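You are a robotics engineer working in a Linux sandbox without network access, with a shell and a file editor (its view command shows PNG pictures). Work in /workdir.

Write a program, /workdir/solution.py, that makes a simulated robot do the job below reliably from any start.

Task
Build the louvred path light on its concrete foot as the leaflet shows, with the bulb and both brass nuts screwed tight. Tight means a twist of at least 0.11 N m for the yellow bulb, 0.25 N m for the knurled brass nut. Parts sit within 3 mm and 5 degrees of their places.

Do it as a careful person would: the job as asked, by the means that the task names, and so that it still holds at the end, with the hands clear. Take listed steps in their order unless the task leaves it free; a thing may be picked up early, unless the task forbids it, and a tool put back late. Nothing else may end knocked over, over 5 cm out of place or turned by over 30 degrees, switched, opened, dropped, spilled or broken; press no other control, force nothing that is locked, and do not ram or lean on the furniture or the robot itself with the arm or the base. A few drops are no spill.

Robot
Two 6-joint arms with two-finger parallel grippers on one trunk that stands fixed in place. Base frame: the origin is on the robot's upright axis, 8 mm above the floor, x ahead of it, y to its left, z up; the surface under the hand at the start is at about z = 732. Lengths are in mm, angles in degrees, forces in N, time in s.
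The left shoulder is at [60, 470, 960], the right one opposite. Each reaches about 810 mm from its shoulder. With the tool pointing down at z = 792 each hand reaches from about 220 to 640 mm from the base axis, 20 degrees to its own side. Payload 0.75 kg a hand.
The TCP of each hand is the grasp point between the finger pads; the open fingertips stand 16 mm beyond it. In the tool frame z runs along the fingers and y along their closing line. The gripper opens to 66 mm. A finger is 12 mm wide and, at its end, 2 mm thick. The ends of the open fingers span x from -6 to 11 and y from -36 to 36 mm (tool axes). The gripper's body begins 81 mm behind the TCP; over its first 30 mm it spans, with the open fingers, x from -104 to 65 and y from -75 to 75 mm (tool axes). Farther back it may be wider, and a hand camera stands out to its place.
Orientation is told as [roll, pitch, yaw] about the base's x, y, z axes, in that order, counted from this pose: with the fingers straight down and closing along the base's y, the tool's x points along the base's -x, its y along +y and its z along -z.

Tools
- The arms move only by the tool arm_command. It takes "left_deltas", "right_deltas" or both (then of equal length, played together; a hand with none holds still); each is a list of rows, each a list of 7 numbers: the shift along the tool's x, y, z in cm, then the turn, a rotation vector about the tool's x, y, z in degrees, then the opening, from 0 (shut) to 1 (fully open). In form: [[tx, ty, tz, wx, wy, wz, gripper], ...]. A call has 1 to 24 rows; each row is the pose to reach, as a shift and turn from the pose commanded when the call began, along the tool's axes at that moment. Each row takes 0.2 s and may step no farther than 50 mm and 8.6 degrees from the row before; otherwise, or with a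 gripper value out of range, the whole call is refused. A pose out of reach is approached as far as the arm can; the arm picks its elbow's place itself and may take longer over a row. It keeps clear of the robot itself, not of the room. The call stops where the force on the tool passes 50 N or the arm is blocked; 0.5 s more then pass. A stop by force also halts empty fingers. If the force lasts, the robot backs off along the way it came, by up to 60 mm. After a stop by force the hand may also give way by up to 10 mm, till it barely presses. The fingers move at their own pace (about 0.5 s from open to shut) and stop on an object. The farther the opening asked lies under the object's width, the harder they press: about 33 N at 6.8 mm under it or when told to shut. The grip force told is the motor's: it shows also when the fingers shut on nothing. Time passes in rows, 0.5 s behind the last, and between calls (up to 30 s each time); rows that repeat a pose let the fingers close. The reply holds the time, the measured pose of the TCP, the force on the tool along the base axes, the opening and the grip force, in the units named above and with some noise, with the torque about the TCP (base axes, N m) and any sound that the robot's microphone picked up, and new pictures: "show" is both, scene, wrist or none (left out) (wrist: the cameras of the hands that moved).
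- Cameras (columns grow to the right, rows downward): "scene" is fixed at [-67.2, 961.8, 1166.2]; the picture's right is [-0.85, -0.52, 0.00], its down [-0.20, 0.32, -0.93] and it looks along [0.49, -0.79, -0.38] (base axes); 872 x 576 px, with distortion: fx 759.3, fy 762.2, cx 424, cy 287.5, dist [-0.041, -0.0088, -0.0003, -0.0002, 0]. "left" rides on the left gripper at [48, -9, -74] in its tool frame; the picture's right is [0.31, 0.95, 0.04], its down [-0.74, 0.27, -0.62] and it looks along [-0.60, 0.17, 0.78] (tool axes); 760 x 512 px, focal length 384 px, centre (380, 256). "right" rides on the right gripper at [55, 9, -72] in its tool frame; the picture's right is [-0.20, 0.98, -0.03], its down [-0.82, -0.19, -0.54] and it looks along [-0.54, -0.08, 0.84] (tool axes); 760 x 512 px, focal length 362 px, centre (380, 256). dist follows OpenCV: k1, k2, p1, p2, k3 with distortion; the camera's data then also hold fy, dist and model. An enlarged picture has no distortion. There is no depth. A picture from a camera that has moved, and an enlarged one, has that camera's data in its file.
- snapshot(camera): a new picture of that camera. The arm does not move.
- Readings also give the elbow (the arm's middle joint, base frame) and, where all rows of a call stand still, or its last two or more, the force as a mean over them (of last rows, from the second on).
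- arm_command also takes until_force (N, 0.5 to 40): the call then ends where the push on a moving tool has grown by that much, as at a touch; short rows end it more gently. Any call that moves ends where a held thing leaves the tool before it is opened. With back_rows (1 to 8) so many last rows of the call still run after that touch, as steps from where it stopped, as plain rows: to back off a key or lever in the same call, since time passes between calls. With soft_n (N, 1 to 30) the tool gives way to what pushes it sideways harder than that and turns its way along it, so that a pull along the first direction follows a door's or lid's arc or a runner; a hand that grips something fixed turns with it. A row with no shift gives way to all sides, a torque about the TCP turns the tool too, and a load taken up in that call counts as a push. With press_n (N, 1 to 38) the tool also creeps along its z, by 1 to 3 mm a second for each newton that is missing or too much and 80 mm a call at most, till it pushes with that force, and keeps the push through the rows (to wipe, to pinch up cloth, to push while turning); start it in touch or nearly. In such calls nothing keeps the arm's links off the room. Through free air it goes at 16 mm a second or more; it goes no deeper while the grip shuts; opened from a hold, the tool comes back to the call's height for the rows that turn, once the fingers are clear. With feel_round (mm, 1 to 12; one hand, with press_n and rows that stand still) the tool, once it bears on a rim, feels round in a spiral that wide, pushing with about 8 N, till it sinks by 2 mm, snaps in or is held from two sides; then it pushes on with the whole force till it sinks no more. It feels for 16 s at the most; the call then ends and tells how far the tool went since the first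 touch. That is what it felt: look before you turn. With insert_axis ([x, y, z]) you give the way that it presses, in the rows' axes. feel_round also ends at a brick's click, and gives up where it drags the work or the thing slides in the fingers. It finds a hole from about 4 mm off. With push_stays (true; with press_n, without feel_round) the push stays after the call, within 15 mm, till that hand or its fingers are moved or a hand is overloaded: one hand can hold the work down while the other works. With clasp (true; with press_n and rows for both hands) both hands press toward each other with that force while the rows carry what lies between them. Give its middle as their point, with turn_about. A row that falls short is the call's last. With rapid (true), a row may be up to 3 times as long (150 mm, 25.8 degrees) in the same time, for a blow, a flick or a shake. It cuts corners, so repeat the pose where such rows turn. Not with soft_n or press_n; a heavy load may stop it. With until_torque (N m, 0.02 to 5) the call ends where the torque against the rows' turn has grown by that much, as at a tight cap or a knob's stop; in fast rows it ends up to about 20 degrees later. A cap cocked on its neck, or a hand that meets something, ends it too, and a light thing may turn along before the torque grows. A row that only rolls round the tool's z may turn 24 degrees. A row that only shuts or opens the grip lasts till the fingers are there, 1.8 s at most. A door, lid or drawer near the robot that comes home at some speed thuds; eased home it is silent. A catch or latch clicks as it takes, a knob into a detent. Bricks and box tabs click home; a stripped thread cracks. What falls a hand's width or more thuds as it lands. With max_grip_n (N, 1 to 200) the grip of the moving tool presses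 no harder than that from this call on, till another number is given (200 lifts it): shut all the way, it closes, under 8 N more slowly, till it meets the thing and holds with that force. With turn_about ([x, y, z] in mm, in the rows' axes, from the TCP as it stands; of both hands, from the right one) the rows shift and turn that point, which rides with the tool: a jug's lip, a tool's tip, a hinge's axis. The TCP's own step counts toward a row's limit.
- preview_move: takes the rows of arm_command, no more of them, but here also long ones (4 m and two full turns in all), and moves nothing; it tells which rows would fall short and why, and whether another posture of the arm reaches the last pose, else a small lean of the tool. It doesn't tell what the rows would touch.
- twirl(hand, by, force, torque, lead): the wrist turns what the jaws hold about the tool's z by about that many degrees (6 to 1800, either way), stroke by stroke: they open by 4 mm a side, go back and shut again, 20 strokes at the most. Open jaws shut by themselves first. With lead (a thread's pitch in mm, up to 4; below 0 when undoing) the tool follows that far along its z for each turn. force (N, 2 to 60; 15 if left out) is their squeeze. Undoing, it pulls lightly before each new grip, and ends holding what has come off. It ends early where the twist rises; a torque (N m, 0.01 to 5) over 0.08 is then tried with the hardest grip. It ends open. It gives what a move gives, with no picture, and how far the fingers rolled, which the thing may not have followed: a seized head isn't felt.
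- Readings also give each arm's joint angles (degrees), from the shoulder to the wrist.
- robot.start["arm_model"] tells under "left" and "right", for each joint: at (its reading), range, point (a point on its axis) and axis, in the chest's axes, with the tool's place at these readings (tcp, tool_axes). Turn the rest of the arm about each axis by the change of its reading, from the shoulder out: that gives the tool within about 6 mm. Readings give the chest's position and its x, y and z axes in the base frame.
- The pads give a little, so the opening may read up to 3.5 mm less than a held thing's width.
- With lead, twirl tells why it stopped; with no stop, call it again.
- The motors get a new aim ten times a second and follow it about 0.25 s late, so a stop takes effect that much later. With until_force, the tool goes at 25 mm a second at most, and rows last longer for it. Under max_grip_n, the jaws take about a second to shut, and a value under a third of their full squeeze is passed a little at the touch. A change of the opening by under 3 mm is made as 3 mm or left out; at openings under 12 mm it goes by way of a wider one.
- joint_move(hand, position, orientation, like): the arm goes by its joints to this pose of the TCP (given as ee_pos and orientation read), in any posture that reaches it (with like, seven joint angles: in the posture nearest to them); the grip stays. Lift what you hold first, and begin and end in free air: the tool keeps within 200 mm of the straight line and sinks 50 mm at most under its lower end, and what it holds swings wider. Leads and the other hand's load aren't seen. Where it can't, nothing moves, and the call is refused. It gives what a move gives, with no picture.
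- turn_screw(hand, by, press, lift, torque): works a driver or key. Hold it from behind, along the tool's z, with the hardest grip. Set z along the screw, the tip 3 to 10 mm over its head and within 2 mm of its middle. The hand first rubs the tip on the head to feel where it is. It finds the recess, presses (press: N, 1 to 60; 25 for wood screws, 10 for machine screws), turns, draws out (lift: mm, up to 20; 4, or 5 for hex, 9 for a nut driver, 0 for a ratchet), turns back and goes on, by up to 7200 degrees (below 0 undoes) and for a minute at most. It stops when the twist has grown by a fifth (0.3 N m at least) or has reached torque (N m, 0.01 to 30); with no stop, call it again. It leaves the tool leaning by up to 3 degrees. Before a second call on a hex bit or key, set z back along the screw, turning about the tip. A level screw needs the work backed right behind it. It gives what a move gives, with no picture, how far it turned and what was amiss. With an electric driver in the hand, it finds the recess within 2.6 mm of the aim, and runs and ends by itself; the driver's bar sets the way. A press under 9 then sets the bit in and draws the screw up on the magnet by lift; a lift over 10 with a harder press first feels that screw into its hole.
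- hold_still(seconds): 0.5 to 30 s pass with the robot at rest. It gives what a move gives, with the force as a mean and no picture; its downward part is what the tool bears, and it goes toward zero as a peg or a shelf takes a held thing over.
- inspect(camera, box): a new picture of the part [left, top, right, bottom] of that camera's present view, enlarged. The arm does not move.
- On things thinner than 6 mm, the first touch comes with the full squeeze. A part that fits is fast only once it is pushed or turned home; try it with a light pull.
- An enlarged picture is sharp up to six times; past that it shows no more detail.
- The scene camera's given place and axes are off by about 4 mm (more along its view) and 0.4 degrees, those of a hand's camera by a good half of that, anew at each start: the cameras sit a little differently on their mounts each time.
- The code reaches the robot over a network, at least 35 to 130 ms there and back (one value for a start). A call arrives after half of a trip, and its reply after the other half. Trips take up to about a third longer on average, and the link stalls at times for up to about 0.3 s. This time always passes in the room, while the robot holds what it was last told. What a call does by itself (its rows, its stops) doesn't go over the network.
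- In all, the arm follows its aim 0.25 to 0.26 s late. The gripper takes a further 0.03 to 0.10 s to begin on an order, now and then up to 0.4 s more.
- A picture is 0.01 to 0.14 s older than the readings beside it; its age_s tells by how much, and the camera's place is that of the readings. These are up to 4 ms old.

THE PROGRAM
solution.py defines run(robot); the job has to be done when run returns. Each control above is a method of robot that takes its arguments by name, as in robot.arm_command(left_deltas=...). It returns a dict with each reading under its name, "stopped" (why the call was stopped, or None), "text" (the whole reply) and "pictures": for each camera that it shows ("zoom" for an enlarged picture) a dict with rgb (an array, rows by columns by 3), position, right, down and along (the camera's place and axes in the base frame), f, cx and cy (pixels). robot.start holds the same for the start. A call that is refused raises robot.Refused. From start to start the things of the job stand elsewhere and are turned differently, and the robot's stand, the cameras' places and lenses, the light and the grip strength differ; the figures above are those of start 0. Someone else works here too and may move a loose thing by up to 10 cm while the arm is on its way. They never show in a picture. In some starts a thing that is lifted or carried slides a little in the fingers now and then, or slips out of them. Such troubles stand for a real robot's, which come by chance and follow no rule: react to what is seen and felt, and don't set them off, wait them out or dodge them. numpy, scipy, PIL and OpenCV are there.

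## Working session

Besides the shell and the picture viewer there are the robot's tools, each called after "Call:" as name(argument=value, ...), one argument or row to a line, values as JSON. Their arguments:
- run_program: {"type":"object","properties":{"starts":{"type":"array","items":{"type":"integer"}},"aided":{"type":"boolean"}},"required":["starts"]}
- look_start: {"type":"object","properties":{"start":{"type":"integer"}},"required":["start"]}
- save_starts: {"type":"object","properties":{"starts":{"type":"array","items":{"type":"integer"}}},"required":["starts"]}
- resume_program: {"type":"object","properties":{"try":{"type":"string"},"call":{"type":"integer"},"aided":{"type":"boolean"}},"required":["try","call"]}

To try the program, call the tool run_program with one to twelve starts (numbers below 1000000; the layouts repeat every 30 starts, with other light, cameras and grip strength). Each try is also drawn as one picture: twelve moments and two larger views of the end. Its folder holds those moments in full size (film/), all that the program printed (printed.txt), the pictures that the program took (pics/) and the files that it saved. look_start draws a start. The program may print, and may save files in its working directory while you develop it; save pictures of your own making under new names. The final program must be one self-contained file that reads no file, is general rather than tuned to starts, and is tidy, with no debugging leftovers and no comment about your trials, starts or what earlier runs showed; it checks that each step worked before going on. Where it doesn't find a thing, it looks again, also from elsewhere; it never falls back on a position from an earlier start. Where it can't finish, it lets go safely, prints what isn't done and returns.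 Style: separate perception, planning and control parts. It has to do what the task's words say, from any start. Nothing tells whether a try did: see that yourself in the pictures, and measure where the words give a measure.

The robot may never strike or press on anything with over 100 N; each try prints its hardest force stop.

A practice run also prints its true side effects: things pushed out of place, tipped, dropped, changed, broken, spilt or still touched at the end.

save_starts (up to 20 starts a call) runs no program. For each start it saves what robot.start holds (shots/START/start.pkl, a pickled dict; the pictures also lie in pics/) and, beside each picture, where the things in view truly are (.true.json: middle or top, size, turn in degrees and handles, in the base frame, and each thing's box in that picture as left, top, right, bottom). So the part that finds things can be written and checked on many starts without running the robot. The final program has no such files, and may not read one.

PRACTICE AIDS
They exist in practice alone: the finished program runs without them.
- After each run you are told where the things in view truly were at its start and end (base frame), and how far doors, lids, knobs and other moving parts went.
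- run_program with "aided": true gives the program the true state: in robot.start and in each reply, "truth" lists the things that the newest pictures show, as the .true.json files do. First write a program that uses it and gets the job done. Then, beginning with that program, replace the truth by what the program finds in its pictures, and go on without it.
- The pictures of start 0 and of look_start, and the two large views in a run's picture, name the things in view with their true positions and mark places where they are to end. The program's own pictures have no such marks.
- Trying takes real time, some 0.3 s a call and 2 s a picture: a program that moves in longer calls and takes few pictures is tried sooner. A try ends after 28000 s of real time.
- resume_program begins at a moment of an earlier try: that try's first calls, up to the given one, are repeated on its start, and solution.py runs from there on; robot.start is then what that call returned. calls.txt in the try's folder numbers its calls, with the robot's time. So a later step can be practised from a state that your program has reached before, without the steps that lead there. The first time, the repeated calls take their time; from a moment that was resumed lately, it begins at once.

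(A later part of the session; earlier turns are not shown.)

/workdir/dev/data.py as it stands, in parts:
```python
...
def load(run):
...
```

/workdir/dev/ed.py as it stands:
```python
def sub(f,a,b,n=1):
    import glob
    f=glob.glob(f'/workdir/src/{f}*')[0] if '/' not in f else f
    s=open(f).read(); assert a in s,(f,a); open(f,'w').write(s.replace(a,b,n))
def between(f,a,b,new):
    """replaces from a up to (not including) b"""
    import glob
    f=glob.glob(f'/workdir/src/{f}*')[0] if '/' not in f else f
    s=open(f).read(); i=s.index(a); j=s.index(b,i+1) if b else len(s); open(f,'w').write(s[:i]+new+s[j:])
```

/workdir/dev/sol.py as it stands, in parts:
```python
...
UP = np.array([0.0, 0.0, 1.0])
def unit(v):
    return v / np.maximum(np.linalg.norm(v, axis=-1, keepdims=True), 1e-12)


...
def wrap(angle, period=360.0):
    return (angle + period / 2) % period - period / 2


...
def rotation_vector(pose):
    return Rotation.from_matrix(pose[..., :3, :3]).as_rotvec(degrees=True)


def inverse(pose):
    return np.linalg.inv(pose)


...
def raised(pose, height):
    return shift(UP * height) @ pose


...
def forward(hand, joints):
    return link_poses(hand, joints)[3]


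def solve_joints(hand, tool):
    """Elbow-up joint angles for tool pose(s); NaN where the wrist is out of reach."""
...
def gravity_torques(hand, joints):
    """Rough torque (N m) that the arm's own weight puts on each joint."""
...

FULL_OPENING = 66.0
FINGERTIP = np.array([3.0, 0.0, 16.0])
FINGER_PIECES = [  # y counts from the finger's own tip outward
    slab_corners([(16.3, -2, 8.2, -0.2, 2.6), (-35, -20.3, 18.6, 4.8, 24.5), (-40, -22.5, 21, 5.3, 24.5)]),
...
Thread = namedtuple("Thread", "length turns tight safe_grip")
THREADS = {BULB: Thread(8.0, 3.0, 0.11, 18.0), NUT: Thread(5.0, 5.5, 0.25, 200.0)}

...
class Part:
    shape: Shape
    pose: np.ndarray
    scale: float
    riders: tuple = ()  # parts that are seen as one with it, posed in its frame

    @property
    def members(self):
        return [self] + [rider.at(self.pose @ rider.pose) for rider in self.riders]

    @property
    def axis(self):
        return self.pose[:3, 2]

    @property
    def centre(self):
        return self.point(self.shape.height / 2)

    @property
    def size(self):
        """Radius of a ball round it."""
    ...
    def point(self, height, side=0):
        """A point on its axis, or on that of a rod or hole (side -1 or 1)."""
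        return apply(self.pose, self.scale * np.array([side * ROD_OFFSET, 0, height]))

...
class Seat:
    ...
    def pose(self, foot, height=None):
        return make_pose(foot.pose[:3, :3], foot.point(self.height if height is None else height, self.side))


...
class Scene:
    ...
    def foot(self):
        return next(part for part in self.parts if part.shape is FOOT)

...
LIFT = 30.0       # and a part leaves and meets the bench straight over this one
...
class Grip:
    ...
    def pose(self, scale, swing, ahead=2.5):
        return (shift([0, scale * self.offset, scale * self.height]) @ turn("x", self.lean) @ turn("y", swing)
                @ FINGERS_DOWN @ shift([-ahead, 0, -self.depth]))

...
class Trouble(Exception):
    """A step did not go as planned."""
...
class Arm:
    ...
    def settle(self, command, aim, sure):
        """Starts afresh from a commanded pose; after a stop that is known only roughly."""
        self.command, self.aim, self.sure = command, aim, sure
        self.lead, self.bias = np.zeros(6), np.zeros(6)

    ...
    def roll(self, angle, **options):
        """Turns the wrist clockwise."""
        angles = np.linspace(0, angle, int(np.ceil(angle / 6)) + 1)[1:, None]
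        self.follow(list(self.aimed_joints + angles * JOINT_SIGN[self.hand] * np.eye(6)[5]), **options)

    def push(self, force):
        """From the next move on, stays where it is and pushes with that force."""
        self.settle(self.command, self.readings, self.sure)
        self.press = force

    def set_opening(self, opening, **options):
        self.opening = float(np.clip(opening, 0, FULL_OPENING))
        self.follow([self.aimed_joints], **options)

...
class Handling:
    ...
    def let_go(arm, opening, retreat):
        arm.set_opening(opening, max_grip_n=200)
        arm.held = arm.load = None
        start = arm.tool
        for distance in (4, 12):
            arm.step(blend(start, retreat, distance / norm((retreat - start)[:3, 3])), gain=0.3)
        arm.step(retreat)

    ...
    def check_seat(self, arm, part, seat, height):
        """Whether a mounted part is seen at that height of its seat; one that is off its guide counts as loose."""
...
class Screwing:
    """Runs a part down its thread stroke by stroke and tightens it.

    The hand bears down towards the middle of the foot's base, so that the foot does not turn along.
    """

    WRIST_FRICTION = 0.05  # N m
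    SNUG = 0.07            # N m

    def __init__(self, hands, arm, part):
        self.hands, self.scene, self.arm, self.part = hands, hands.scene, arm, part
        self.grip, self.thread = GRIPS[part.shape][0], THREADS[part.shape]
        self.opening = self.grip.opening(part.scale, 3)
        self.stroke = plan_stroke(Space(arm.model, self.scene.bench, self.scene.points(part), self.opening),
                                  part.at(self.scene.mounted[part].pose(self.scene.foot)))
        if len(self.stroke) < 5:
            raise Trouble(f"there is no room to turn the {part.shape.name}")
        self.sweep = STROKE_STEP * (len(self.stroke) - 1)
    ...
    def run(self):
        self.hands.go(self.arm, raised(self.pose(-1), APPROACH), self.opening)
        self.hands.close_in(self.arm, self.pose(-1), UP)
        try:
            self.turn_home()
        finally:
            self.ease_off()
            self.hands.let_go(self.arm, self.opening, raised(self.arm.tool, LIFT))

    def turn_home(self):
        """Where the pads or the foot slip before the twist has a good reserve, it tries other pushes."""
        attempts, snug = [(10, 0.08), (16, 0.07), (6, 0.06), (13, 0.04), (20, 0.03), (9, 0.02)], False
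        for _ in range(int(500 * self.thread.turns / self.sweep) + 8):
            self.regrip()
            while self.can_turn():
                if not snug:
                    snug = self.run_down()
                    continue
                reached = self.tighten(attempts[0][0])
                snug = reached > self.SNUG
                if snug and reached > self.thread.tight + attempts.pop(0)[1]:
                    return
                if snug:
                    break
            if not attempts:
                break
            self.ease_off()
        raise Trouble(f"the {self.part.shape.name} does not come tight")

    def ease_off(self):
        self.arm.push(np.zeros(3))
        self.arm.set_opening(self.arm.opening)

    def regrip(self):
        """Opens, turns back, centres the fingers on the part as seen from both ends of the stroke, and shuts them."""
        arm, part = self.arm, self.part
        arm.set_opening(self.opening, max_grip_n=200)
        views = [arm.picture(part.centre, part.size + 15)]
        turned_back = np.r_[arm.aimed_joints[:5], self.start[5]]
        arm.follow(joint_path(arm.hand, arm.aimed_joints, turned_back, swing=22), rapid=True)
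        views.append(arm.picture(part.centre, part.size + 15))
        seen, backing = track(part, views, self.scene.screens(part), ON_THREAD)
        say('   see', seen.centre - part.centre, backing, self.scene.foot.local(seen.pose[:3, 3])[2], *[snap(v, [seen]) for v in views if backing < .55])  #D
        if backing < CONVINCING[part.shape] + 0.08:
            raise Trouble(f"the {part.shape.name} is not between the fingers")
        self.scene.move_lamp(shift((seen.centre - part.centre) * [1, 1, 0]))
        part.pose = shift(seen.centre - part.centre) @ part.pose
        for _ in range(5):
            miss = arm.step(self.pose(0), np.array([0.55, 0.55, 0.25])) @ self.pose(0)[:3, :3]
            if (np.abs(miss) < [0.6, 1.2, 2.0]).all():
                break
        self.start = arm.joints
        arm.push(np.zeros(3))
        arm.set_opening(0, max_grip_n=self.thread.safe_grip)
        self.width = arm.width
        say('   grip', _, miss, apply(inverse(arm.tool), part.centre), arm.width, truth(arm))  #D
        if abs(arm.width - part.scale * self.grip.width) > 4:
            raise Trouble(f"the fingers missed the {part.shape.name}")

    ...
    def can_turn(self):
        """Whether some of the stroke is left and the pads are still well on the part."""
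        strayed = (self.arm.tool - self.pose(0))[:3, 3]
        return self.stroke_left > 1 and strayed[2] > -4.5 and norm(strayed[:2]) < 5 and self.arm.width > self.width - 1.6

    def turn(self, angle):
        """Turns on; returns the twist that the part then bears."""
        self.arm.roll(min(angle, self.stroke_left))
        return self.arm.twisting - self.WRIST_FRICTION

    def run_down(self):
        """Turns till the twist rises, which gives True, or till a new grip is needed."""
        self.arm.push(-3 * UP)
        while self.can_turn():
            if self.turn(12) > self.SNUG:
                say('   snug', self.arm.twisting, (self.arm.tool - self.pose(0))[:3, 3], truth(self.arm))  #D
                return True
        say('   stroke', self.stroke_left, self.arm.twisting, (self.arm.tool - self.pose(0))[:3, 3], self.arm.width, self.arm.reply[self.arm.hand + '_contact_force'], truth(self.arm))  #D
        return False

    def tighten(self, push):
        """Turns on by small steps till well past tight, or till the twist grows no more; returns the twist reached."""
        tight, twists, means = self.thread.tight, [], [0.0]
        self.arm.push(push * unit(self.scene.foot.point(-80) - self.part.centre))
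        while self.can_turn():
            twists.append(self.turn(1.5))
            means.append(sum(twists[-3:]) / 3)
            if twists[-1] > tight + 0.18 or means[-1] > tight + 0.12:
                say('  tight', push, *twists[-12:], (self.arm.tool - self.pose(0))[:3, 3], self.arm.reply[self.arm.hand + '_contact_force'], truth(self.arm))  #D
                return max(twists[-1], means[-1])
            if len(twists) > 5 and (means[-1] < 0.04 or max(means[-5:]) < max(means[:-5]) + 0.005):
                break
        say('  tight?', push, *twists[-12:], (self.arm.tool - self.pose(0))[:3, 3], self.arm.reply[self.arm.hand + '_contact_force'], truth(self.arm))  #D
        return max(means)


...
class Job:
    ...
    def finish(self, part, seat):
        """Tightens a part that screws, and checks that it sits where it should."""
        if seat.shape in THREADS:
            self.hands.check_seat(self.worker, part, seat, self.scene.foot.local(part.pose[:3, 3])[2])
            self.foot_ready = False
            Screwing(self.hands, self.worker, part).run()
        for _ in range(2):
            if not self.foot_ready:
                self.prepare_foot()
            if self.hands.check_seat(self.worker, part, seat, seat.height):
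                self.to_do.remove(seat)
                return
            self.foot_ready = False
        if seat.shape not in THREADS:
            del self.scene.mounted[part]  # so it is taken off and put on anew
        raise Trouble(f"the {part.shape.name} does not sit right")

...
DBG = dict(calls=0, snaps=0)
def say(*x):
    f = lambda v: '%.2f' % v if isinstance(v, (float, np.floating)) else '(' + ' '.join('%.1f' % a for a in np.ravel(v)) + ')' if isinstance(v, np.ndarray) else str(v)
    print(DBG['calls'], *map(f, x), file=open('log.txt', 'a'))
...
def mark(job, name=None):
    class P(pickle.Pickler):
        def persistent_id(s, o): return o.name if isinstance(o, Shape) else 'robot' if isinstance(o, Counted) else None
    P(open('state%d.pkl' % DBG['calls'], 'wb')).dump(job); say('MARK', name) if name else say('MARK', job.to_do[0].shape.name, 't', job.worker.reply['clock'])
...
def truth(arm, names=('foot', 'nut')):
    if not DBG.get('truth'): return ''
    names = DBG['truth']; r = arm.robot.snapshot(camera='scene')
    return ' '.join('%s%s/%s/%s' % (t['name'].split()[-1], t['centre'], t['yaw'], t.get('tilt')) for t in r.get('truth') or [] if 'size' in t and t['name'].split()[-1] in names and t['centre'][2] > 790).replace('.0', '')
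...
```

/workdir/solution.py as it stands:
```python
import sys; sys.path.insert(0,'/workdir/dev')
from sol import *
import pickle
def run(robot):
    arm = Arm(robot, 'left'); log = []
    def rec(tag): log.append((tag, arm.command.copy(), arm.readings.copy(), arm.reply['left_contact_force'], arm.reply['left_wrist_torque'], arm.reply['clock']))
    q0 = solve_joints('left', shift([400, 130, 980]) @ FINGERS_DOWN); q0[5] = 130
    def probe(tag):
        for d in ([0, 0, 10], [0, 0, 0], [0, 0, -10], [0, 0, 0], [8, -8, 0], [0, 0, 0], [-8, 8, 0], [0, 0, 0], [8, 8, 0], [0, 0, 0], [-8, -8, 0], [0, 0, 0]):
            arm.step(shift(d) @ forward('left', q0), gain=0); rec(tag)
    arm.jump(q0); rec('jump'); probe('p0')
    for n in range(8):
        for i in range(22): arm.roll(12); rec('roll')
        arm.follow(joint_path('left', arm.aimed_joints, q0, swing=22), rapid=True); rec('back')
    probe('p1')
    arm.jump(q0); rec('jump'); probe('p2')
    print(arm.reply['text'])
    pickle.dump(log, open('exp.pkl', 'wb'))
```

Call:
run_program(
  starts=[10],
  aided=true,
)

```text
start 10: the program ran to its end; ended at 245 s after 222 calls; force stops 0; side effects: none; picture: runs/047_start10/film.png
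truly, at the start (base frame, mm): concrete lamp foot middle [481.0, 217.0, 812.0], turned -105.0 degrees; tinted lamp jar middle [491.0, 336.0, 787.0], turned 59.0 degrees; white spacer tube middle [568.0, 302.0, 758.0], turned -20.0 degrees; white spacer tube middle [404.0, 0.0, 758.0], turned -61.0 degrees; green louvre ring middle [337.0, 533.0, 748.0], turned -161.0 degrees; white spacer tube middle [395.0, -32.0, 758.0], turned -146.0 degrees; white spacer tube middle [312.0, -56.0, 747.0], turned 35.0 degrees; green louvre ring middle [603.0, 438.0, 752.0], turned 98.0 degrees; white spacer tube middle [371.0, -16.0, 758.0], turned -87.0 degrees; white spacer tube middle [346.0, -139.0, 747.0], turned -163.0 degrees; black lamp hood middle [566.0, -3.0, 766.0], turned 13.0 degrees; yellow bulb middle [323.0, 317.0, 761.0], turned -166.0 degrees; knurled brass nut middle [541.0, -115.0, 751.0], turned -148.0 degrees; knurled brass nut middle [435.0, -91.0, 751.0], turned 159.0 degrees; path light board middle [470.0, 200.0, 744.0], turned -88.0 degrees
truly, at the end (base frame, mm): concrete lamp foot middle [481.0, 217.0, 812.0], turned -105.0 degrees; tinted lamp jar middle [491.0, 336.0, 787.0], turned 59.0 degrees; white spacer tube middle [568.0, 302.0, 758.0], turned -20.0 degrees; white spacer tube middle [404.0, 0.0, 758.0], turned -61.0 degrees; green louvre ring middle [337.0, 533.0, 748.0], turned -161.0 degrees; white spacer tube middle [395.0, -32.0, 758.0], turned -146.0 degrees; white spacer tube middle [312.0, -56.0, 747.0], turned 35.0 degrees; green louvre ring middle [603.0, 438.0, 752.0], turned 98.0 degrees; white spacer tube middle [371.0, -16.0, 758.0], turned -87.0 degrees; white spacer tube middle [346.0, -139.0, 747.0], turned -163.0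 degrees; black lamp hood middle [566.0, -3.0, 766.0], turned 13.0 degrees; yellow bulb middle [323.0, 317.0, 761.0], turned -166.0 degrees; knurled brass nut middle [541.0, -115.0, 751.0], turned -148.0 degrees; knurled brass nut middle [435.0, -91.0, 751.0], turned 159.0 degrees; path light board middle [470.0, 200.0, 744.0], turned -88.0 degrees
clock: 244.8
left_ee_pos: [399.5, 129.1, 980.5]
left_orientation: [-0.3, -0.1, 85.0]
left_contact_force: [-6.5, 6.3, -3.1]
left_wrist_torque: [-0.13, -0.16, 0.0]
left_width: 66.0
left_finger_force: 0.2
left_joint angles: [45.2, 25.2, 0.0, 69.8, -0.2, 84.9, 130.1]
left_elbow: [188.0, 341.1, 1206.1]
right_ee_pos: [271.5, -101.6, 1072.5]
right_orientation: [-0.4, 0.2, 0.0]
right_contact_force: [-0.4, -1.1, -0.1]
right_wrist_torque: [0.02, -0.06, -0.03]
right_width: 66.0
right_finger_force: 0.0
right_joint angles: [60.1, 13.6, 0.0, 69.8, 0.0, 97.1, 60.1]
right_elbow: [124.0, -359.2, 1237.9]
left joints allow a turn about the tool's z of: [300.0, -40.0]
chest position: [0.2, -0.0, 960.0]
chest axes: [[1.0, 0.0, 0.0], [0.0, 1.0, 0.0], [0.0, 0.0, 1.0]]
```

```bash
cd /workdir && cat > dev/t1.py <<'E'
import sys; sys.path.insert(0,'/workdir/dev')
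from sol import *
import pickle
np.set_printoptions(precision=2, suppress=True, linewidth=220)
log = pickle.load(open(sys.argv[1],'rb'))
def jac(q):
    P = forward('left', q + np.vstack([np.zeros(6), 0.01*np.eye(6)]))
    return np.hstack([(P[1:,:3,3]-P[0,:3,3])/1000, np.radians(rotation_vector(P[1:] @ inverse(P[0])))])/np.radians(0.01)
n=0
for tag, c, q, F, T, t in log:
    qc = solve_joints('left', c); tau = -jac(q) @ np.r_[F, T]
    n+=1
    if tag != 'roll' or n % 8 == 0: print(tag.ljust(5), wrap(qc-q), tau, np.array(F))
print(gravity_torques('left', q))
E
python3 dev/t1.py runs/047_start10/exp.pkl
```

```text
jump  [ 0.12 -0.16 -0.88 -0.08  0.38  0.26] [ 0.36 -0.58 -2.82  0.1  -2.06  0.02] [-6.7  7.8 -1.8]
p0    [ 0.11 -1.46 -0.76 -0.05  0.17  0.15] [ 0.3  -1.59 -2.4   0.13 -1.05  0.01] [-4.   4.9 -4.3]
p0    [ 0.12 -0.   -0.24 -0.08  0.09  0.16] [ 0.02  1.71  1.14  0.03 -0.1   0.01] [ 0.5 -0.4  4.1]
p0    [ 0.09  0.03 -0.28 -0.04  0.09  0.14] [-0.05  2.14  1.52 -0.    0.02  0.05] [ 0.8 -0.8  4.9]
p0    [ 0.13 -2.44 -0.75 -0.06  0.23  0.16] [ 0.18 -2.01 -1.09  0.06  0.31  0.02] [ 0.5  0.1 -4.7]
p0    [ 0.1  -0.   -1.16 -0.04  0.42  0.15] [ 0.29 -0.92 -3.4   0.1  -2.33  0.03] [-8.5  9.4 -2.8]
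p0    [ 0.09 -2.77  0.13 -0.07 -0.19  0.14] [0.05 0.9  4.15 0.02 2.87 0.01] [ 11.  -10.8   2.9]
p0    [ 0.14 -2.52 -0.09 -0.06 -0.08  0.17] [0.36 0.4  3.8  0.16 2.72 0.02] [11.  -9.8  1.9]
p0    [ 0.11 -0.01 -1.02 -0.07  0.41  0.15] [ 0.34 -0.95 -3.64  0.16 -2.4   0.01] [-8.8  9.8 -3. ]
p0    [-0.21 -0.2  -0.69 -0.03  0.22 -0.21] [-0.35 -0.47 -2.49 -0.17 -1.71  0.01] [-7.4  6.1 -1.8]
p0    [ 0.15 -0.49 -0.45 -0.06  0.01  0.25] [ 0.35 -1.11 -3.62  0.15 -2.31  0.02] [-8.4  9.5 -3.3]
p0    [ 0.21 -0.18 -0.63 -0.06  0.06  0.2 ] [ 0.15 -0.04 -1.64  0.03 -1.44  0.02] [-4.3  5.  -0.1]
p0    [-0.14 -0.47 -0.47 -0.07 -0.02 -0.09] [ 0.29 -0.35 -1.88  0.12 -1.38 -0.02] [-4.6  5.4 -1.1]
roll  [ 0.   -0.47 -0.46 -0.09 -0.04 -0.17] [ 0.05  0.53 -0.59  0.06 -0.89 -0.01] [-2.5  2.6  1.3]
roll  [ 0.   -0.5  -0.48 -0.02  0.28 -0.37] [-0.34  0.91  1.41 -0.16  0.57 -0.04] [ 2.2 -3.3  2.5]
roll  [-0.01 -0.5  -0.47  0.04  0.28 -0.38] [ 0.32  0.63  0.03  0.09 -0.19 -0.01] [-0.8  1.7  0.9]
back  [-0.   -0.51 -0.52 -0.04  0.04  0.62] [-0.04  0.1  -1.64 -0.08 -1.43  0.01] [-5.1  5.  -0.1]
roll  [-0.   -0.51 -0.53 -0.05  0.02 -0.18] [ 0.11 -0.57 -1.84  0.05 -1.26 -0.03] [-4.3  4.5 -1.4]
roll  [ 0.   -0.53 -0.52  0.    0.02 -0.07] [ 0.03 -0.2  -1.65  0.02 -1.24 -0.02] [-4.6  4.6 -0.8]
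roll  [-0.   -0.52 -0.51  0.07  0.02 -0.28] [ 0.18 -0.27 -1.51  0.08 -1.1  -0.  ] [-3.8  4.3 -0.9]
back  [ 0.07 -0.49 -0.54 -0.03  0.03  0.71] [ 0.07 -0.31 -1.8  -0.03 -1.29 -0.02] [-4.8  4.9 -1.1]
roll  [ 0.08 -0.49 -0.55 -0.03  0.01 -0.29] [ 0.24 -0.2  -1.46  0.11 -1.11 -0.02] [-3.7  4.3 -0.7]
roll  [ 0.08 -0.5  -0.55  0.03 -0.01 -0.29] [ 0.15 -0.44 -1.86  0.09 -1.33 -0.  ] [-4.5  4.9 -1.2]
roll  [ 0.07 -0.48 -0.55  0.06  0.04 -0.19] [ 0.18 -0.7  -2.06  0.06 -1.34  0.  ] [-4.6  5.1 -1.8]
back  [ 0.07 -0.49 -0.54  0.02  0.03  0.71] [ 0.67 -0.47 -1.82  0.21 -1.2  -0.01] [-3.7  5.6 -1.5]
roll  [ 0.07 -0.51 -0.53  0.05 -0.01  0.01] [-0.28 -0.13 -1.74 -0.11 -1.39 -0.01] [-5.4  4.5 -0.6]
roll  [ 0.08 -0.52 -0.51  0.1  -0.03 -0.39] [ 0.08 -0.27 -1.69  0.05 -1.29  0.  ] [-4.4  4.6 -0.8]
roll  [ 0.06 -0.51 -0.5   0.15 -0.   -0.25] [-0.49 -0.48 -1.96 -0.19 -1.39 -0.01] [-5.7  4.2 -1.3]
back  [ 0.08 -0.51 -0.49  0.02  0.    0.51] [ 0.45 -0.04 -0.82  0.16 -0.71  0.03] [-1.6  3.  -0.1]
roll  [ 0.07 -0.52 -0.51  0.06 -0.03 -0.19] [-0.   -0.13 -1.57 -0.01 -1.27 -0.05] [-4.5  4.3 -0.5]
roll  [ 0.09 -0.52 -0.51  0.09 -0.03 -0.18] [-0.14 -0.05 -1.79 -0.03 -1.45 -0.01] [-5.5  5.  -0.5]
back  [ 0.09 -0.51 -0.49  0.01  0.    0.91] [-0.31 -0.31 -2.02 -0.19 -1.49 -0.01] [-6.   5.  -1.1]
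roll  [ 0.08 -0.52 -0.51  0.05 -0.02  0.01] [-0.31 -0.41 -1.79 -0.14 -1.3  -0.05] [-5.1  4.  -1.1]
roll  [ 0.09 -0.52 -0.5   0.1  -0.03 -0.28] [ 0.18 -0.43 -1.62  0.07 -1.12 -0.  ] [-3.8  4.3 -1.2]
back  [ 0.1  -0.51 -0.49  0.01  0.    0.92] [-0.08 -0.88 -2.46 -0.11 -1.56  0.  ] [-5.9  5.6 -2.3]
roll  [ 0.1  -0.51 -0.5   0.01 -0.01 -0.18] [-0.28  0.28  0.49 -0.14  0.15 -0.03] [ 0.7 -1.6  1. ]
roll  [ 0.1  -0.53 -0.51  0.07 -0.01  0.02] [-0.22 -0.49 -1.48 -0.06 -0.97 -0.01] [-3.9  3.2 -1.3]
roll  [ 0.1  -0.52 -0.5   0.16 -0.03 -0.18] [-0.11 -0.39 -1.72 -0.03 -1.27  0.02] [-4.5  4.2 -1. ]
back  [ 0.12 -0.52 -0.47  0.23 -0.01  0.72] [ 0.27 -0.12 -0.48  0.07 -0.35  0.01] [-0.8  1.6 -0.3]
roll  [ 0.12 -0.52 -0.48  0.21 -0.02  0.02] [ 0.12 -0.19 -1.44  0.04 -1.12 -0.03] [-3.8  4.  -0.6]
roll  [ 0.11 -0.54 -0.49  0.27 -0.04 -0.18] [ 0.11 -0.22 -1.81  0.03 -1.43  0.01] [-4.8  5.1 -0.7]
roll  [ 0.12 -0.52 -0.49  0.32 -0.03 -0.07] [-0.23 -0.15 -1.31 -0.1  -1.03 -0.03] [-4.   3.2 -0.5]
back  [ 0.21 -0.53 -0.47  0.15 -0.07  0.97] [ 0.28 -0.69 -2.58  0.04 -1.72 -0.01] [-6.2  6.9 -2.1]
p1    [ 0.23 -2.22 -1.08  0.15  0.31  0.53] [-0.12 -1.58 -0.05 -0.04  0.77  0.  ] [ 2.7 -3.  -3. ]
p1    [ 0.22 -0.53 -0.32  0.14  0.18  0.52] [-0.22  1.34  1.93 -0.09  0.78  0.  ] [ 3.2 -3.8  3.4]
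p1    [ 0.2  -0.08 -0.07  0.13 -0.12  0.52] [0.08 1.47 1.2  0.09 0.07 0.05] [ 1.3 -0.9  3.6]
p1    [ 0.21 -2.53 -0.76  0.14  0.12  0.52] [ 0.31 -1.84 -1.04  0.12  0.24 -0.  ] [ 0.5  0.4 -4.3]
p1    [ 0.21 -0.05 -1.15  0.13  0.49  0.53] [-0.25 -1.58 -3.84 -0.09 -2.34  0.02] [-9.5  8.7 -4.2]
p1    [ 0.21 -2.75  0.24  0.14 -0.33  0.52] [-0.31  0.61  3.78 -0.14  2.71  0.02] [ 10.  -10.7   2.3]
p1    [ 0.23 -2.58  0.03  0.15 -0.18  0.53] [-0.41  0.1   3.49 -0.17  2.64 -0.01] [  9.5 -10.6   1.2]
p1    [ 0.22 -0.21 -0.8   0.13  0.34  0.53] [-0.27 -1.38 -3.73 -0.12 -2.27  0.01] [-9.2  8.3 -3.8]
p1    [-0.06 -0.25 -0.81  0.16  0.3  -0.04] [ 0.05 -1.18 -3.34  0.03 -2.06 -0.01] [-8.1  7.8 -3.3]
p1    [ 0.38 -0.52 -0.55  0.15  0.09  0.41] [ 0.11 -1.36 -3.21  0.06 -1.84  0.02] [-7.1  7.4 -3.7]
p1    [ 0.33 -0.22 -0.78  0.14  0.17  0.35] [-0.03 -0.73 -2.58 -0.02 -1.75  0.02] [-6.3  6.5 -2. ]
p1    [ 0.1  -0.55 -0.55  0.13  0.11  0.12] [ 0.3  -0.92 -2.64  0.1  -1.6  -0.04] [-6.   6.7 -2.7]
jump  [ 0.06 -1.41 -0.29  0.13 -0.04  0.07] [ 0.56 -0.89 -1.08  0.25 -0.3  -0.01] [-1.   2.6 -2.4]
p2    [ 0.05 -2.49 -1.04  0.13  0.42  0.07] [ 0.06 -2.43 -1.26  0.    0.37  0.01] [ 0.6 -0.4 -5.5]
p2    [ 0.02 -0.79 -0.18  0.14 -0.16  0.05] [ 0.28  0.98  1.85  0.13  0.9  -0.01] [ 4.3 -3.5  2.7]
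p2    [-0.01 -0.06 -0.11  0.18  0.    0.08] [0.43 1.56 1.23 0.21 0.08 0.04] [ 1.7 -0.3  3.7]
p2    [ 0.03 -2.46 -0.8   0.15  0.11  0.06] [ 0.32 -2.14 -1.07  0.12  0.34 -0.01] [ 1.  -0.1 -4.8]
p2    [ 0.01  0.02 -1.21  0.16  0.62  0.05] [-0.16 -1.44 -3.69 -0.08 -2.29  0.03] [-9.1  8.7 -3.9]
p2    [ 0.03 -2.48 -0.31  0.14  0.12  0.06] [0.04 0.24 3.52 0.02 2.67 0.01] [ 10.3 -10.1   1.5]
p2    [ 0.03 -2.46 -0.15  0.16  0.08  0.1 ] [0.55 0.33 3.8  0.28 2.78 0.03] [11.4 -9.6  1.7]
p2    [ 0.01  0.09 -1.3   0.16  0.74  0.05] [ 0.54 -0.84 -3.39  0.2  -2.25  0.01] [-7.9  9.5 -2.7]
p2    [-0.31 -0.06 -0.99  0.16  0.54 -0.31] [-0.14 -0.83 -2.75 -0.06 -1.71  0.01] [-7.2  6.5 -2.6]
p2    [ 0.04 -0.33 -0.83  0.14  0.42  0.14] [ 0.24 -0.72 -1.9   0.11 -1.08 -0.  ] [-4.2  4.9 -2.2]
p2    [ 0.07 -0.06 -0.92  0.17  0.36  0.17] [ 0.82 -0.22 -2.29  0.36 -1.76  0.06] [-5.   7.9 -1. ]
p2    [-0.37 -0.37 -0.71  0.15  0.32 -0.32] [-0.08 -1.1  -2.77 -0.02 -1.61 -0.  ] [-6.5  6.3 -3.1]
[-0.    7.84  3.94  0.08 -0.07  0.  ]
```

```bash
cd /workdir && python3 - <<'E'
import sys; sys.path.insert(0,'dev')
from ed import *
sub('g_', '''        self.settle(self.command, self.readings, self.sure)
        self.press = force
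''', '''        self.press, self.lead = force, np.zeros(6)
''')
sub('h_', '''        self.arm.roll(min(angle, self.stroke_left))
''', '''        self.arm.roll(min(angle, self.stroke_left))
        if DBG.get('turns'): say('     t', self.arm.aim[5], self.arm.readings[5], self.arm.twisting, self.arm.width, (self.arm.tool - self.pose(0))[:3, 3], self.arm.reply['left_wrist_torque'], self.arm.reply['left_contact_force'], truth(self.arm) if angle < 5 or self.arm.twisting > .1 else '')  #D
''')
sub('h_', '''        self.start = arm.joints
''', '''        self.start = arm.aimed_joints
''')
sub('i_', '''            self.hands.check_seat(self.worker, part, seat, self.scene.foot.local''', '''            mark(self, 'screw')  #D
            self.hands.check_seat(self.worker, part, seat, self.scene.foot.local''')
E
sed -n '826,836p' runs/046_start10/calls.txt; dev/use 046_start10 517,833; cat >> solution.py <<'E'
sol.PATIENCE=0; sol.DBG.update(truth=('foot','nut'), turns=1)
_w = sol.work
def work(job): job.to_do = job.to_do[:1]; _w(job)
sol.work = work
E
```

```text
826 947.0 s arm_command
827 948.1 s arm_command
828 949.1 s arm_command
829 949.9 s arm_command
830 951.8 s arm_command
831 951.9 s inspect
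832 955.1 s arm_command
833 955.2 s inspect
834 956.0 s arm_command
835 956.9 s arm_command
836 957.9 s arm_command
```

Call:
resume_program(
  try="046_start10",
  call=833,
  aided=true,
)

```text
start 10: the program ran to its end; ended at 1219 s after 338 calls; force stops 0; side effects: none; picture: runs/048_start10/film.png
truly, at the start (base frame, mm): concrete lamp foot middle [481.0, 217.0, 812.0], turned -105.0 degrees; tinted lamp jar middle [491.0, 336.0, 787.0], turned 59.0 degrees; white spacer tube middle [568.0, 302.0, 758.0], turned -20.0 degrees; white spacer tube middle [404.0, 0.0, 758.0], turned -61.0 degrees; green louvre ring middle [337.0, 533.0, 748.0], turned -161.0 degrees; white spacer tube middle [395.0, -32.0, 758.0], turned -146.0 degrees; white spacer tube middle [312.0, -56.0, 747.0], turned 35.0 degrees; green louvre ring middle [603.0, 438.0, 752.0], turned 98.0 degrees; white spacer tube middle [371.0, -16.0, 758.0], turned -87.0 degrees; white spacer tube middle [346.0, -139.0, 747.0], turned -163.0 degrees; black lamp hood middle [566.0, -3.0, 766.0], turned 13.0 degrees; yellow bulb middle [323.0, 317.0, 761.0], turned -166.0 degrees; knurled brass nut middle [541.0, -115.0, 751.0], turned -148.0 degrees; knurled brass nut middle [435.0, -91.0, 751.0], turned 159.0 degrees; path light board middle [470.0, 200.0, 744.0], turned -88.0 degrees
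truly, at the end (base frame, mm): concrete lamp foot middle [477.0, 218.0, 812.0], turned -130.0 degrees; white spacer tube middle [450.0, 185.0, 795.0], turned 58.0 degrees; green louvre ring middle [477.0, 218.0, 834.0], turned 49.0 degrees; white spacer tube middle [450.0, 186.0, 856.0], turned -4.0 degrees; green louvre ring middle [477.0, 218.0, 803.0], turned 49.0 degrees; white spacer tube middle [450.0, 186.0, 825.0], turned -23.0 degrees; black lamp hood middle [478.0, 218.0, 878.0], turned 50.0 degrees; knurled brass nut middle [541.0, -115.0, 751.0], turned -148.0 degrees; knurled brass nut middle [449.0, 186.0, 880.0], turned -20.0 degrees; black lamp holder middle [620.0, 661.0, 761.0], turned -40.0 degrees; path light board middle [470.0, 201.0, 744.0], turned -88.0 degrees
The path light is built; the bulb and both nuts are tight.
```

```bash
cd /workdir && cut -c1-230 runs/048_start10/log.txt | grep -v '   at ' | grep -v '     t ' | head -60; grep '     t ' runs/048_start10/log.txt | tail -45 | cut -c1-200
```

```text
833   !! 2.51 times; it has an f, cx and cy of its own
833   !! 2.51 times; it has an f, cx and cy of its own
833 MARK nut t 955.20
854    still nut (0.1 0.1 -0.0) -0.04
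854    still nut (0.1 0.1 0.2) 0.68
854   foot (0.6 -4.2 0.2) (-0.5 0.2 0.4) 0.51 0.50 0.39 #1 #2
854    still nut (0.5 -0.7 -0.9) 0.60
854    still nut (0.3 -1.3 -0.4) 0.24
854    still nut (0.3 -0.9 -0.4) 0.12
854 station (0.0 0.0 0.0) []
859   foot (0.0 0.3 0.1) (0.1 -0.1 -0.1) 0.61 0.53 0.72 #3 #4
859 MARK screw
860   seat nut (0.0 -0.7 0.4) 0.94 0.75 #5
866   closed in (-0.4 -0.7 0.1)
870    see (0.5 -0.2 0.2) 0.77 130.19
877    grip 4 (-0.3 -0.6 -2.3) (-0.8 -0.2 12.1) 20.00 foot[479, 214, 812]/-105/0 nut[468, 173, 880]/-129/0
896    snug 0.14 (-0.2 0.6 -2.9) foot[479, 214, 812]/-105/0 nut[468, 172, 880]/50/0
915   tight? 10 0.04 0.07 0.05 0.08 0.05 0.05 0.08 0.05 0.04 (-0.9 1.3 -3.8) [-1.6, -2.2, 9.0] foot[478, 214, 812]/-105/0 nut[467, 173, 880]/39/0
918    snug 0.17 (-0.9 0.9 -3.8) foot[478, 214, 812]/-105/0 nut[467, 173, 880]/27/0
935   tight? 10 0.15 0.12 0.10 0.18 0.16 0.20 0.19 0.19 (-0.8 1.5 -4.5) [9.9, -8.2, 13.4] foot[478, 214, 812]/-106/0 nut[467, 173, 880]/19/0
940    see (-1.6 1.0 -0.5) 0.78 129.67
944    grip 1 (0.5 0.8 2.0) (-0.6 0.2 16.1) 20.00 foot[478, 214, 812]/-106/0 nut[467, 173, 880]/19/0
957   tight? 16 -0.12 -0.11 -0.06 -0.06 0.04 0.05 (-0.2 2.3 -2.1) [3.8, -5.1, 14.5] foot[478, 214, 812]/-106/0 nut[466, 173, 880]/19/0
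960    snug 0.30 (-1.1 2.1 -2.3) foot[477, 214, 812]/-107/0 nut[465, 173, 880]/10/0
975   tight? 16 0.22 0.29 0.24 0.19 0.20 0.20 0.15 (-0.9 3.4 -4.5) [2.3, -2.9, 13.7] foot[477, 214, 812]/-107/0 nut[464, 174, 880]/9/0
980    see (-2.6 0.0 0.3) 0.77 129.94
983    grip 0 (-0.3 -0.8 0.5) (-0.7 -1.1 14.6) 20.00 foot[476, 214, 812]/-108/0 nut[463, 174, 880]/8/0
998   tight? 6 0.11 0.13 0.08 0.09 0.06 0.04 0.02 (-1.6 0.4 -0.0) [-4.8, 1.5, 6.9] foot[476, 214, 812]/-108/0 nut[463, 174, 880]/7/0
1003    see (-1.0 -0.2 0.4) 0.79 130.39
1006    grip 0 (-0.1 -1.0 -0.1) (-0.1 -0.8 13.8) 20.00 foot[476, 214, 812]/-109/0 nut[462, 174, 880]/7/0
1019   tight? 13 0.04 0.04 0.06 0.05 0.03 0.03 (-1.2 1.7 -3.1) [2.6, -3.6, 10.5] foot[476, 214, 812]/-109/0 nut[462, 174, 880]/7/0
1022    snug 0.16 (-1.3 2.5 -3.2) foot[475, 214, 812]/-109/0 nut[461, 174, 880]/7/0
1039   tight? 13 0.12 0.20 0.26 0.30 0.24 0.28 0.27 0.25 (-1.6 4.0 -4.7) [3.2, -3.8, 11.1] foot[475, 215, 812]/-110/0 nut[460, 175, 880]/4/0
1044    see (-3.0 0.7 -0.2) 0.76 130.16
1047    grip 0 (-0.6 0.2 1.1) (-0.5 -0.0 14.8) 20.00 foot[475, 214, 812]/-111/0 nut[460, 174, 880]/4/0
1052   tight? 20 0.03 0.10 (-1.7 3.3 -6.0) [3.6, -4.8, 16.2] foot[474, 215, 812]/-112/0 nut[458, 176, 880]/3/0
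1057    see (-1.6 0.6 0.3) 0.80 130.51
1061    grip 1 (-0.5 0.1 1.7) (-0.3 -1.0 15.9) 20.00 foot[473, 215, 812]/-112/0 nut[457, 176, 880]/2/0
1065    snug 0.22 (-3.3 -2.9 1.8) foot[473, 216, 812]/-113/0 nut[456, 177, 880]/1/0
1072   tight? 20 0.08 0.11 -0.00 (-4.9 -1.6 -3.9) [3.9, -9.1, 18.3] foot[473, 218, 812]/-114/0 nut[456, 180, 880]/0/0
1077    see (-1.9 4.2 -0.0) 0.78 130.49
1080    grip 0 (0.1 -0.1 0.4) (0.5 -0.1 14.1) 20.00 foot[474, 218, 812]/-114/0 nut[456, 180, 880]/0/0
1083    snug 0.18 (0.0 0.8 -0.5) foot[474, 218, 812]/-114/0 nut[456, 180, 880]/0/0
1088   tight? 20 -0.02 -0.01 (-0.7 3.7 -6.4) [3.4, -5.0, 14.9] foot[473, 219, 812]/-114/0 nut[456, 180, 880]/0/0
1093    see (-1.0 0.5 -0.3) 0.77 130.20
1096    grip 0 (0.4 0.0 -0.7) (0.2 -0.1 13.6) 20.00 foot[473, 219, 812]/-114/0 nut[455, 180, 880]/-1/0
1099    snug 0.30 (-0.1 0.6 -0.6) foot[479, 216, 812]/-124/0 nut[455, 180, 880]/-10/0
1102   tight? 20 0.12 (-1.3 3.1 -5.4) [2.1, -3.4, 15.1] foot[478, 216, 812]/-124/0 nut[454, 181, 880]/-11/0
1107    see (-1.6 1.7 -0.1) 0.76 130.15
1111    grip 1 (-0.1 0.4 -0.1) (-0.2 -0.0 13.8) 19.20 foot[478, 216, 812]/-125/0 nut[454, 181, 880]/-11/0
1114    snug 0.32 (-0.6 0.4 -0.2) foot[478, 216, 812]/-126/0 nut[453, 182, 880]/-14/0
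1119   tight? 20 0.13 0.22 (-2.6 2.7 -5.5) [2.6, -6.6, 16.7] foot[478, 217, 812]/-129/0 nut[451, 184, 880]/-16/0
1124    see (-2.7 2.9 0.0) 0.76 130.19
1127    grip 0 (-0.4 -0.8 0.0) (0.1 -0.7 14.2) 19.60 foot[477, 218, 812]/-129/0 nut[451, 185, 880]/-17/0
1160   tight? 9 0.07 0.12 0.16 0.25 0.28 0.29 0.27 0.28 0.26 0.29 0.27 0.24 (-1.8 0.6 -1.9) [2.5, -5.6, 11.3] foot[477, 218, 812]/-130/0 nut[449, 186, 880]/-20/0
1165 station (0.0 0.0 0.0) []
1169   foot (15.2 -6.4 -0.2) (0.6 0.2 -27.1) 0.54 0.50 0.53 #6 #7
1170   seat nut (-0.1 -0.4 -0.4) 1.06 0.76 #8
1010      t 133.59 133.89 0.09 20.00 (-1.1 0.6 -2.0) [0.06, 0.14, 0.09] [8.3, -8.4, 15.0] foot[476, 214, 812]/-109/0 nut[462, 174, 880]/7/0
1012      t 132.09 132.30 0.11 20.00 (-1.0 1.3 -2.4) [0.04, 0.11, 0.11] [7.6, -8.8, 15.5] foot[476, 214, 812]/-109/0 nut[462, 174, 880]/7/0
1014      t 130.59 130.79 0.10 20.00 (-1.1 1.6 -2.7) [0.01, 0.11, 0.1] [8.8, -8.7, 13.8] foot[476, 214, 812]/-109/0 nut[462, 174, 880]/7/0
1016      t 129.09 129.20 0.08 20.00 (-1.2 1.7 -3.0) [0.03, 0.13, 0.08] [9.1, -8.1, 13.5] foot[476, 214, 812]/-109/0 nut[462, 174, 880]/7/0
1018      t 127.59 127.72 0.08 20.00 (-1.2 1.7 -3.1) [-0.24, -0.27, 0.08] [2.6, -3.6, 10.5] foot[476, 214, 812]/-109/0 nut[462, 174, 880]/7/0
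1021      t 115.59 116.16 0.16 19.20 (-1.3 2.5 -3.2) [0.17, -0.02, 0.16] [1.8, -0.5, 2.3] foot[475, 214, 812]/-109/0 nut[461, 174, 880]/7/0
1024      t 114.09 114.84 0.17 19.20 (-1.1 2.8 -3.4) [-0.25, -0.24, 0.17] [1.3, -3.1, 11.2] foot[475, 214, 812]/-109/0 nut[461, 174, 880]/7/0
1026      t 112.59 113.54 0.25 19.20 (-1.2 2.9 -3.6) [-0.31, -0.27, 0.25] [-2.1, -0.4, 10.2] foot[475, 214, 812]/-109/0 nut[461, 174, 880]/6/0
1028      t 111.09 112.04 0.31 19.60 (-1.2 3.0 -3.9) [-0.3, -0.3, 0.31] [-1.4, -0.5, 10.6] foot[475, 214, 812]/-109/0 nut[461, 174, 880]/6/0
1030      t 109.59 111.04 0.35 19.60 (-1.3 3.1 -4.0) [-0.09, -0.12, 0.35] [1.8, -3.4, 11.7] foot[475, 214, 812]/-109/0 nut[461, 174, 880]/6/0
1032      t 108.09 109.19 0.29 19.60 (-1.8 3.8 -4.3) [-0.02, -0.19, 0.29] [-0.8, -2.3, 11.0] foot[475, 214, 812]/-110/0 nut[460, 175, 880]/5/0
1034      t 106.59 107.83 0.33 19.60 (-1.7 3.9 -4.4) [-0.1, -0.01, 0.33] [1.5, -3.4, 10.4] foot[475, 215, 812]/-110/0 nut[460, 175, 880]/5/0
1036      t 105.09 106.40 0.32 19.60 (-1.7 3.9 -4.5) [-0.1, -0.02, 0.32] [2.5, -2.8, 12.4] foot[475, 215, 812]/-110/0 nut[460, 175, 880]/5/0
1038      t 103.59 104.84 0.30 20.00 (-1.6 4.0 -4.7) [-0.1, 0.02, 0.3] [3.2, -3.8, 11.1] foot[475, 215, 812]/-110/0 nut[460, 175, 880]/4/0
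1049      t 135.21 135.25 0.08 20.40 (-1.9 2.8 -4.3) [-0.01, 0.09, 0.08] [7.0, -8.6, 16.8] foot[474, 215, 812]/-112/0 nut[458, 175, 880]/3/0
1051      t 133.71 133.94 0.15 20.00 (-1.7 3.3 -6.0) [-0.21, -0.22, 0.15] [3.6, -4.8, 16.2] foot[474, 215, 812]/-112/0 nut[458, 176, 880]/3/0
1062      t 124.72 124.89 0.04 19.60 (-2.1 -1.4 1.8) [0.19, 0.19, 0.04] [0.7, -2.0, 8.8] 
1064      t 112.72 113.72 0.22 19.20 (-3.3 -2.9 1.8) [-0.07, 0.02, 0.22] [-5.8, 0.0, 6.1] foot[473, 216, 812]/-113/0 nut[456, 177, 880]/1/0
1067      t 111.22 111.77 0.13 19.20 (-3.3 -2.7 0.8) [-0.2, -0.06, 0.14] [1.2, -8.0, 20.2] foot[473, 216, 812]/-113/0 nut[456, 177, 880]/1/0
1069      t 109.72 110.42 0.16 19.20 (-3.5 -2.7 -0.2) [-0.25, -0.25, 0.16] [0.3, -8.1, 19.5] foot[473, 216, 812]/-113/0 nut[456, 177, 880]/1/0
1071      t 108.22 108.31 0.05 18.40 (-4.9 -1.6 -3.9) [0.02, 0.1, 0.05] [3.9, -9.1, 18.3] foot[473, 218, 812]/-114/0 nut[456, 180, 880]/0/0
1082      t 124.44 124.93 0.18 20.00 (0.0 0.8 -0.5) [0.06, 0.17, 0.18] [5.0, -1.7, 8.6] foot[474, 218, 812]/-114/0 nut[456, 180, 880]/0/0
1085      t 122.94 122.92 0.03 20.40 (-0.9 2.5 -3.4) [-0.03, 0.12, 0.04] [8.5, -9.0, 18.3] foot[473, 219, 812]/-114/0 nut[456, 180, 880]/0/0
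1087      t 121.44 121.79 0.04 20.00 (-0.7 3.7 -6.4) [-0.35, -0.35, 0.04] [3.4, -5.0, 14.9] foot[473, 219, 812]/-114/0 nut[456, 180, 880]/0/0
1098      t 124.46 125.44 0.30 20.00 (-0.1 0.6 -0.6) [0.15, 0.09, 0.3] [3.0, -2.7, 8.4] foot[479, 216, 812]/-124/0 nut[455, 180, 880]/-10/0
1101      t 122.96 123.24 0.17 20.00 (-1.3 3.1 -5.4) [-0.3, -0.24, 0.18] [2.1, -3.4, 15.1] foot[478, 216, 812]/-124/0 nut[454, 181, 880]/-11/0
1113      t 124.39 125.83 0.32 19.60 (-0.6 0.4 -0.2) [-0.02, -0.19, 0.32] [-5.3, 1.5, 4.4] foot[478, 216, 812]/-126/0 nut[453, 182, 880]/-14/0
1116      t 122.89 123.60 0.18 20.00 (-2.7 2.3 -4.3) [-0.02, 0.02, 0.18] [5.5, -6.5, 17.3] foot[478, 217, 812]/-128/0 nut[451, 184, 880]/-16/0
1118      t 121.39 122.28 0.27 19.60 (-2.6 2.7 -5.5) [-0.06, -0.15, 0.27] [2.6, -6.6, 16.7] foot[478, 217, 812]/-129/0 nut[451, 184, 880]/-16/0
1129      t 134.77 134.70 -0.01 19.60 (-0.8 -0.1 0.1) [-0.04, 0.11, -0.01] [2.1, -3.8, 11.6] foot[477, 218, 812]/-129/0 nut[451, 185, 880]/-17/0
1131      t 133.27 133.25 0.05 19.20 (-0.8 -0.0 -0.1) [-0.04, 0.0, 0.05] [1.7, -3.0, 10.5] foot[477, 218, 812]/-129/0 nut[451, 185, 880]/-17/0
1133      t 131.77 131.81 0.06 19.20 (-0.9 0.1 -0.3) [-0.2, -0.17, 0.06] [1.0, -2.4, 11.2] foot[477, 218, 812]/-129/0 nut[451, 185, 880]/-17/0
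1135      t 130.27 130.60 0.13 19.20 (-0.7 0.2 -0.4) [-0.22, -0.22, 0.13] [1.0, -1.1, 10.0] foot[477, 218, 812]/-129/0 nut[451, 185, 880]/-17/0
1137      t 128.77 129.13 0.12 19.20 (-0.7 0.3 -0.6) [-0.07, 0.02, 0.12] [5.1, -5.8, 12.1] foot[477, 218, 812]/-129/0 nut[451, 185, 880]/-17/0
1139      t 127.27 127.88 0.17 19.20 (-0.7 0.5 -0.8) [-0.09, -0.11, 0.17] [2.8, -3.5, 10.3] foot[477, 218, 812]/-129/0 nut[451, 185, 880]/-17/0
1141      t 125.77 126.52 0.21 19.20 (-0.7 0.6 -0.9) [-0.21, -0.28, 0.21] [0.2, -1.6, 10.1] foot[477, 218, 812]/-129/0 nut[450, 185, 880]/-17/0
1143      t 124.27 125.32 0.30 19.20 (-0.7 0.6 -1.0) [-0.22, -0.23, 0.3] [0.3, -2.3, 10.0] foot[477, 218, 812]/-129/0 nut[450, 185, 880]/-17/0
1145      t 122.77 123.82 0.33 19.20 (-0.7 0.7 -1.3) [-0.14, -0.24, 0.33] [-1.0, -2.0, 10.4] foot[477, 218, 812]/-129/0 nut[450, 185, 880]/-17/0
1147      t 121.27 122.52 0.34 19.20 (-0.8 0.8 -1.4) [-0.14, -0.27, 0.34] [-0.7, -1.9, 11.2] foot[477, 218, 812]/-129/0 nut[450, 185, 880]/-18/0
1149      t 119.77 121.11 0.32 19.20 (-1.2 1.2 -1.5) [-0.11, -0.31, 0.32] [-0.1, -2.9, 10.0] foot[477, 218, 812]/-130/0 nut[450, 185, 880]/-18/0
1151      t 118.27 119.62 0.33 19.60 (-1.7 1.3 -1.5) [0.05, -0.11, 0.33] [0.7, -3.3, 10.5] foot[477, 218, 812]/-130/0 nut[449, 186, 880]/-19/0
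1153      t 116.77 117.93 0.31 19.60 (-1.8 1.1 -1.6) [0.18, 0.14, 0.31] [2.6, -5.3, 12.0] foot[477, 218, 812]/-130/0 nut[449, 186, 880]/-19/0
1155      t 115.27 116.31 0.34 19.60 (-1.8 0.9 -1.6) [0.19, 0.1, 0.34] [3.6, -5.7, 11.8] foot[477, 218, 812]/-130/0 nut[449, 186, 880]/-20/0
1157      t 113.77 114.81 0.32 20.00 (-1.9 0.7 -1.6) [0.18, 0.14, 0.32] [3.3, -5.2, 12.0] foot[477, 218, 812]/-130/0 nut[449, 186, 880]/-20/0
1159      t 112.27 113.19 0.29 20.00 (-1.8 0.6 -1.9) [0.19, 0.14, 0.29] [2.5, -5.6, 11.3] foot[477, 218, 812]/-130/0 nut[449, 186, 880]/-20/0
```

```bash
cd /workdir && python3 - <<'E'
import sys; sys.path.insert(0,'dev')
from ed import *
between('h_', '    def turn_home(self):', '    def ease_off', '''    def turn_home(self):
        """Where the pads or the foot slip before the twist has a good reserve, it bears down harder or less hard."""
        attempts, reached, best = 0, 0.0, 0.0
        for _ in range(int(500 * self.thread.turns / self.sweep) + len(self.BEARINGS)):
            self.regrip()
            if reached > self.SNUG:
                reached = self.tighten(self.BEARINGS[attempts])
            while reached <= self.SNUG and self.run_down():
                reached = self.tighten(self.BEARINGS[attempts])
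            best = max(best, reached)
            if best > self.thread.tight + max(0.08 - 0.01 * attempts, 0.02):
                return
            attempts += reached > self.SNUG
            if attempts == len(self.BEARINGS):
                break
            self.ease_off()
        raise Trouble(f"the {self.part.shape.name} does not come tight")

''')
between('h_', '    def tighten(self, push):', '', '''    def tighten(self, bearing):
        """Turns on by small steps till well past tight, or till the twist grows no more; returns the twist reached."""
        tight, twists, means = self.thread.tight, [0.0, 0.0, self.twist], [0.0]
        self.arm.set_opening(0, max_grip_n=FULL_GRIP)
        while self.can_turn() and len(means) - np.argmax(means) < 20:
            push = max(bearing * min(twists[-1] + 0.04, 0.3), 3)
            self.arm.push(push * unit(self.scene.foot.point(-80) - self.part.centre))
            twists.append(self.turn(1.5 if twists[-1] > tight / 2 else 2.5))
            means.append(sum(twists[-3:]) / 3)
            if twists[-1] > tight + 0.18 or means[-1] > tight + 0.12:
                say('  tight', bearing, *twists[-12:], (self.arm.tool - self.pose(0))[:3, 3], truth(self.arm))  #D
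                return max(twists[-1], means[-1])
        say('  tight?', bearing, max(means), len(twists), *twists[max(np.argmax(means) - 3, 0):][:10], (self.arm.tool - self.pose(0))[:3, 3], truth(self.arm))  #D
        return max(means)
''')
sub('h_', '''    def turn(self, angle):
        """Turns on; returns the twist that the part then bears."""
''', '''    @property
    def twist(self):
        return self.arm.twisting - self.WRIST_FRICTION

    def turn(self, angle):
        """Turns on; returns the twist that the part then bears."""
''')
sub('h_', '''        return self.arm.twisting - self.WRIST_FRICTION

    def run_down''', '''        return self.twist

    def run_down''')
sub('h_', '''        self.arm.push(-3 * UP)
''', '''        self.arm.push(-3 * UP)
        self.arm.set_opening(0, max_grip_n=self.thread.safe_grip)
''')
sub('h_', '''    SNUG = 0.07            # N m
''', '''    SNUG = 0.07            # N m
    BEARINGS = (30, 45, 20, 35, 60, 25, 30, 40, 15)  # N of push for each N m of twist
''')
sub('h_', 'max_grip_n=200', 'max_grip_n=FULL_GRIP', 5)
sub('a_sh', '''FULL_OPENING = 66.0
''', '''FULL_OPENING = 66.0
FULL_GRIP = 200.0
''')
sub('a_sh', '0.25, 200.0)', '0.25, FULL_GRIP)')
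sub('h_', '''            self.hands.let_go(self.arm, self.opening, raised(self.arm.tool, LIFT))
''', '''            self.hands.let_go(self.arm, self.opening, raised(self.arm.tool, LIFT))
            self.arm.sure = False  # over many calls the commanded pose drifts from its record
''')
E
dev/use 042_start10 517; cat >> solution.py <<'E'
sol.PATIENCE=0; sol.DBG.update(truth=('foot','nut'))
E
```

```text
(no output)
```

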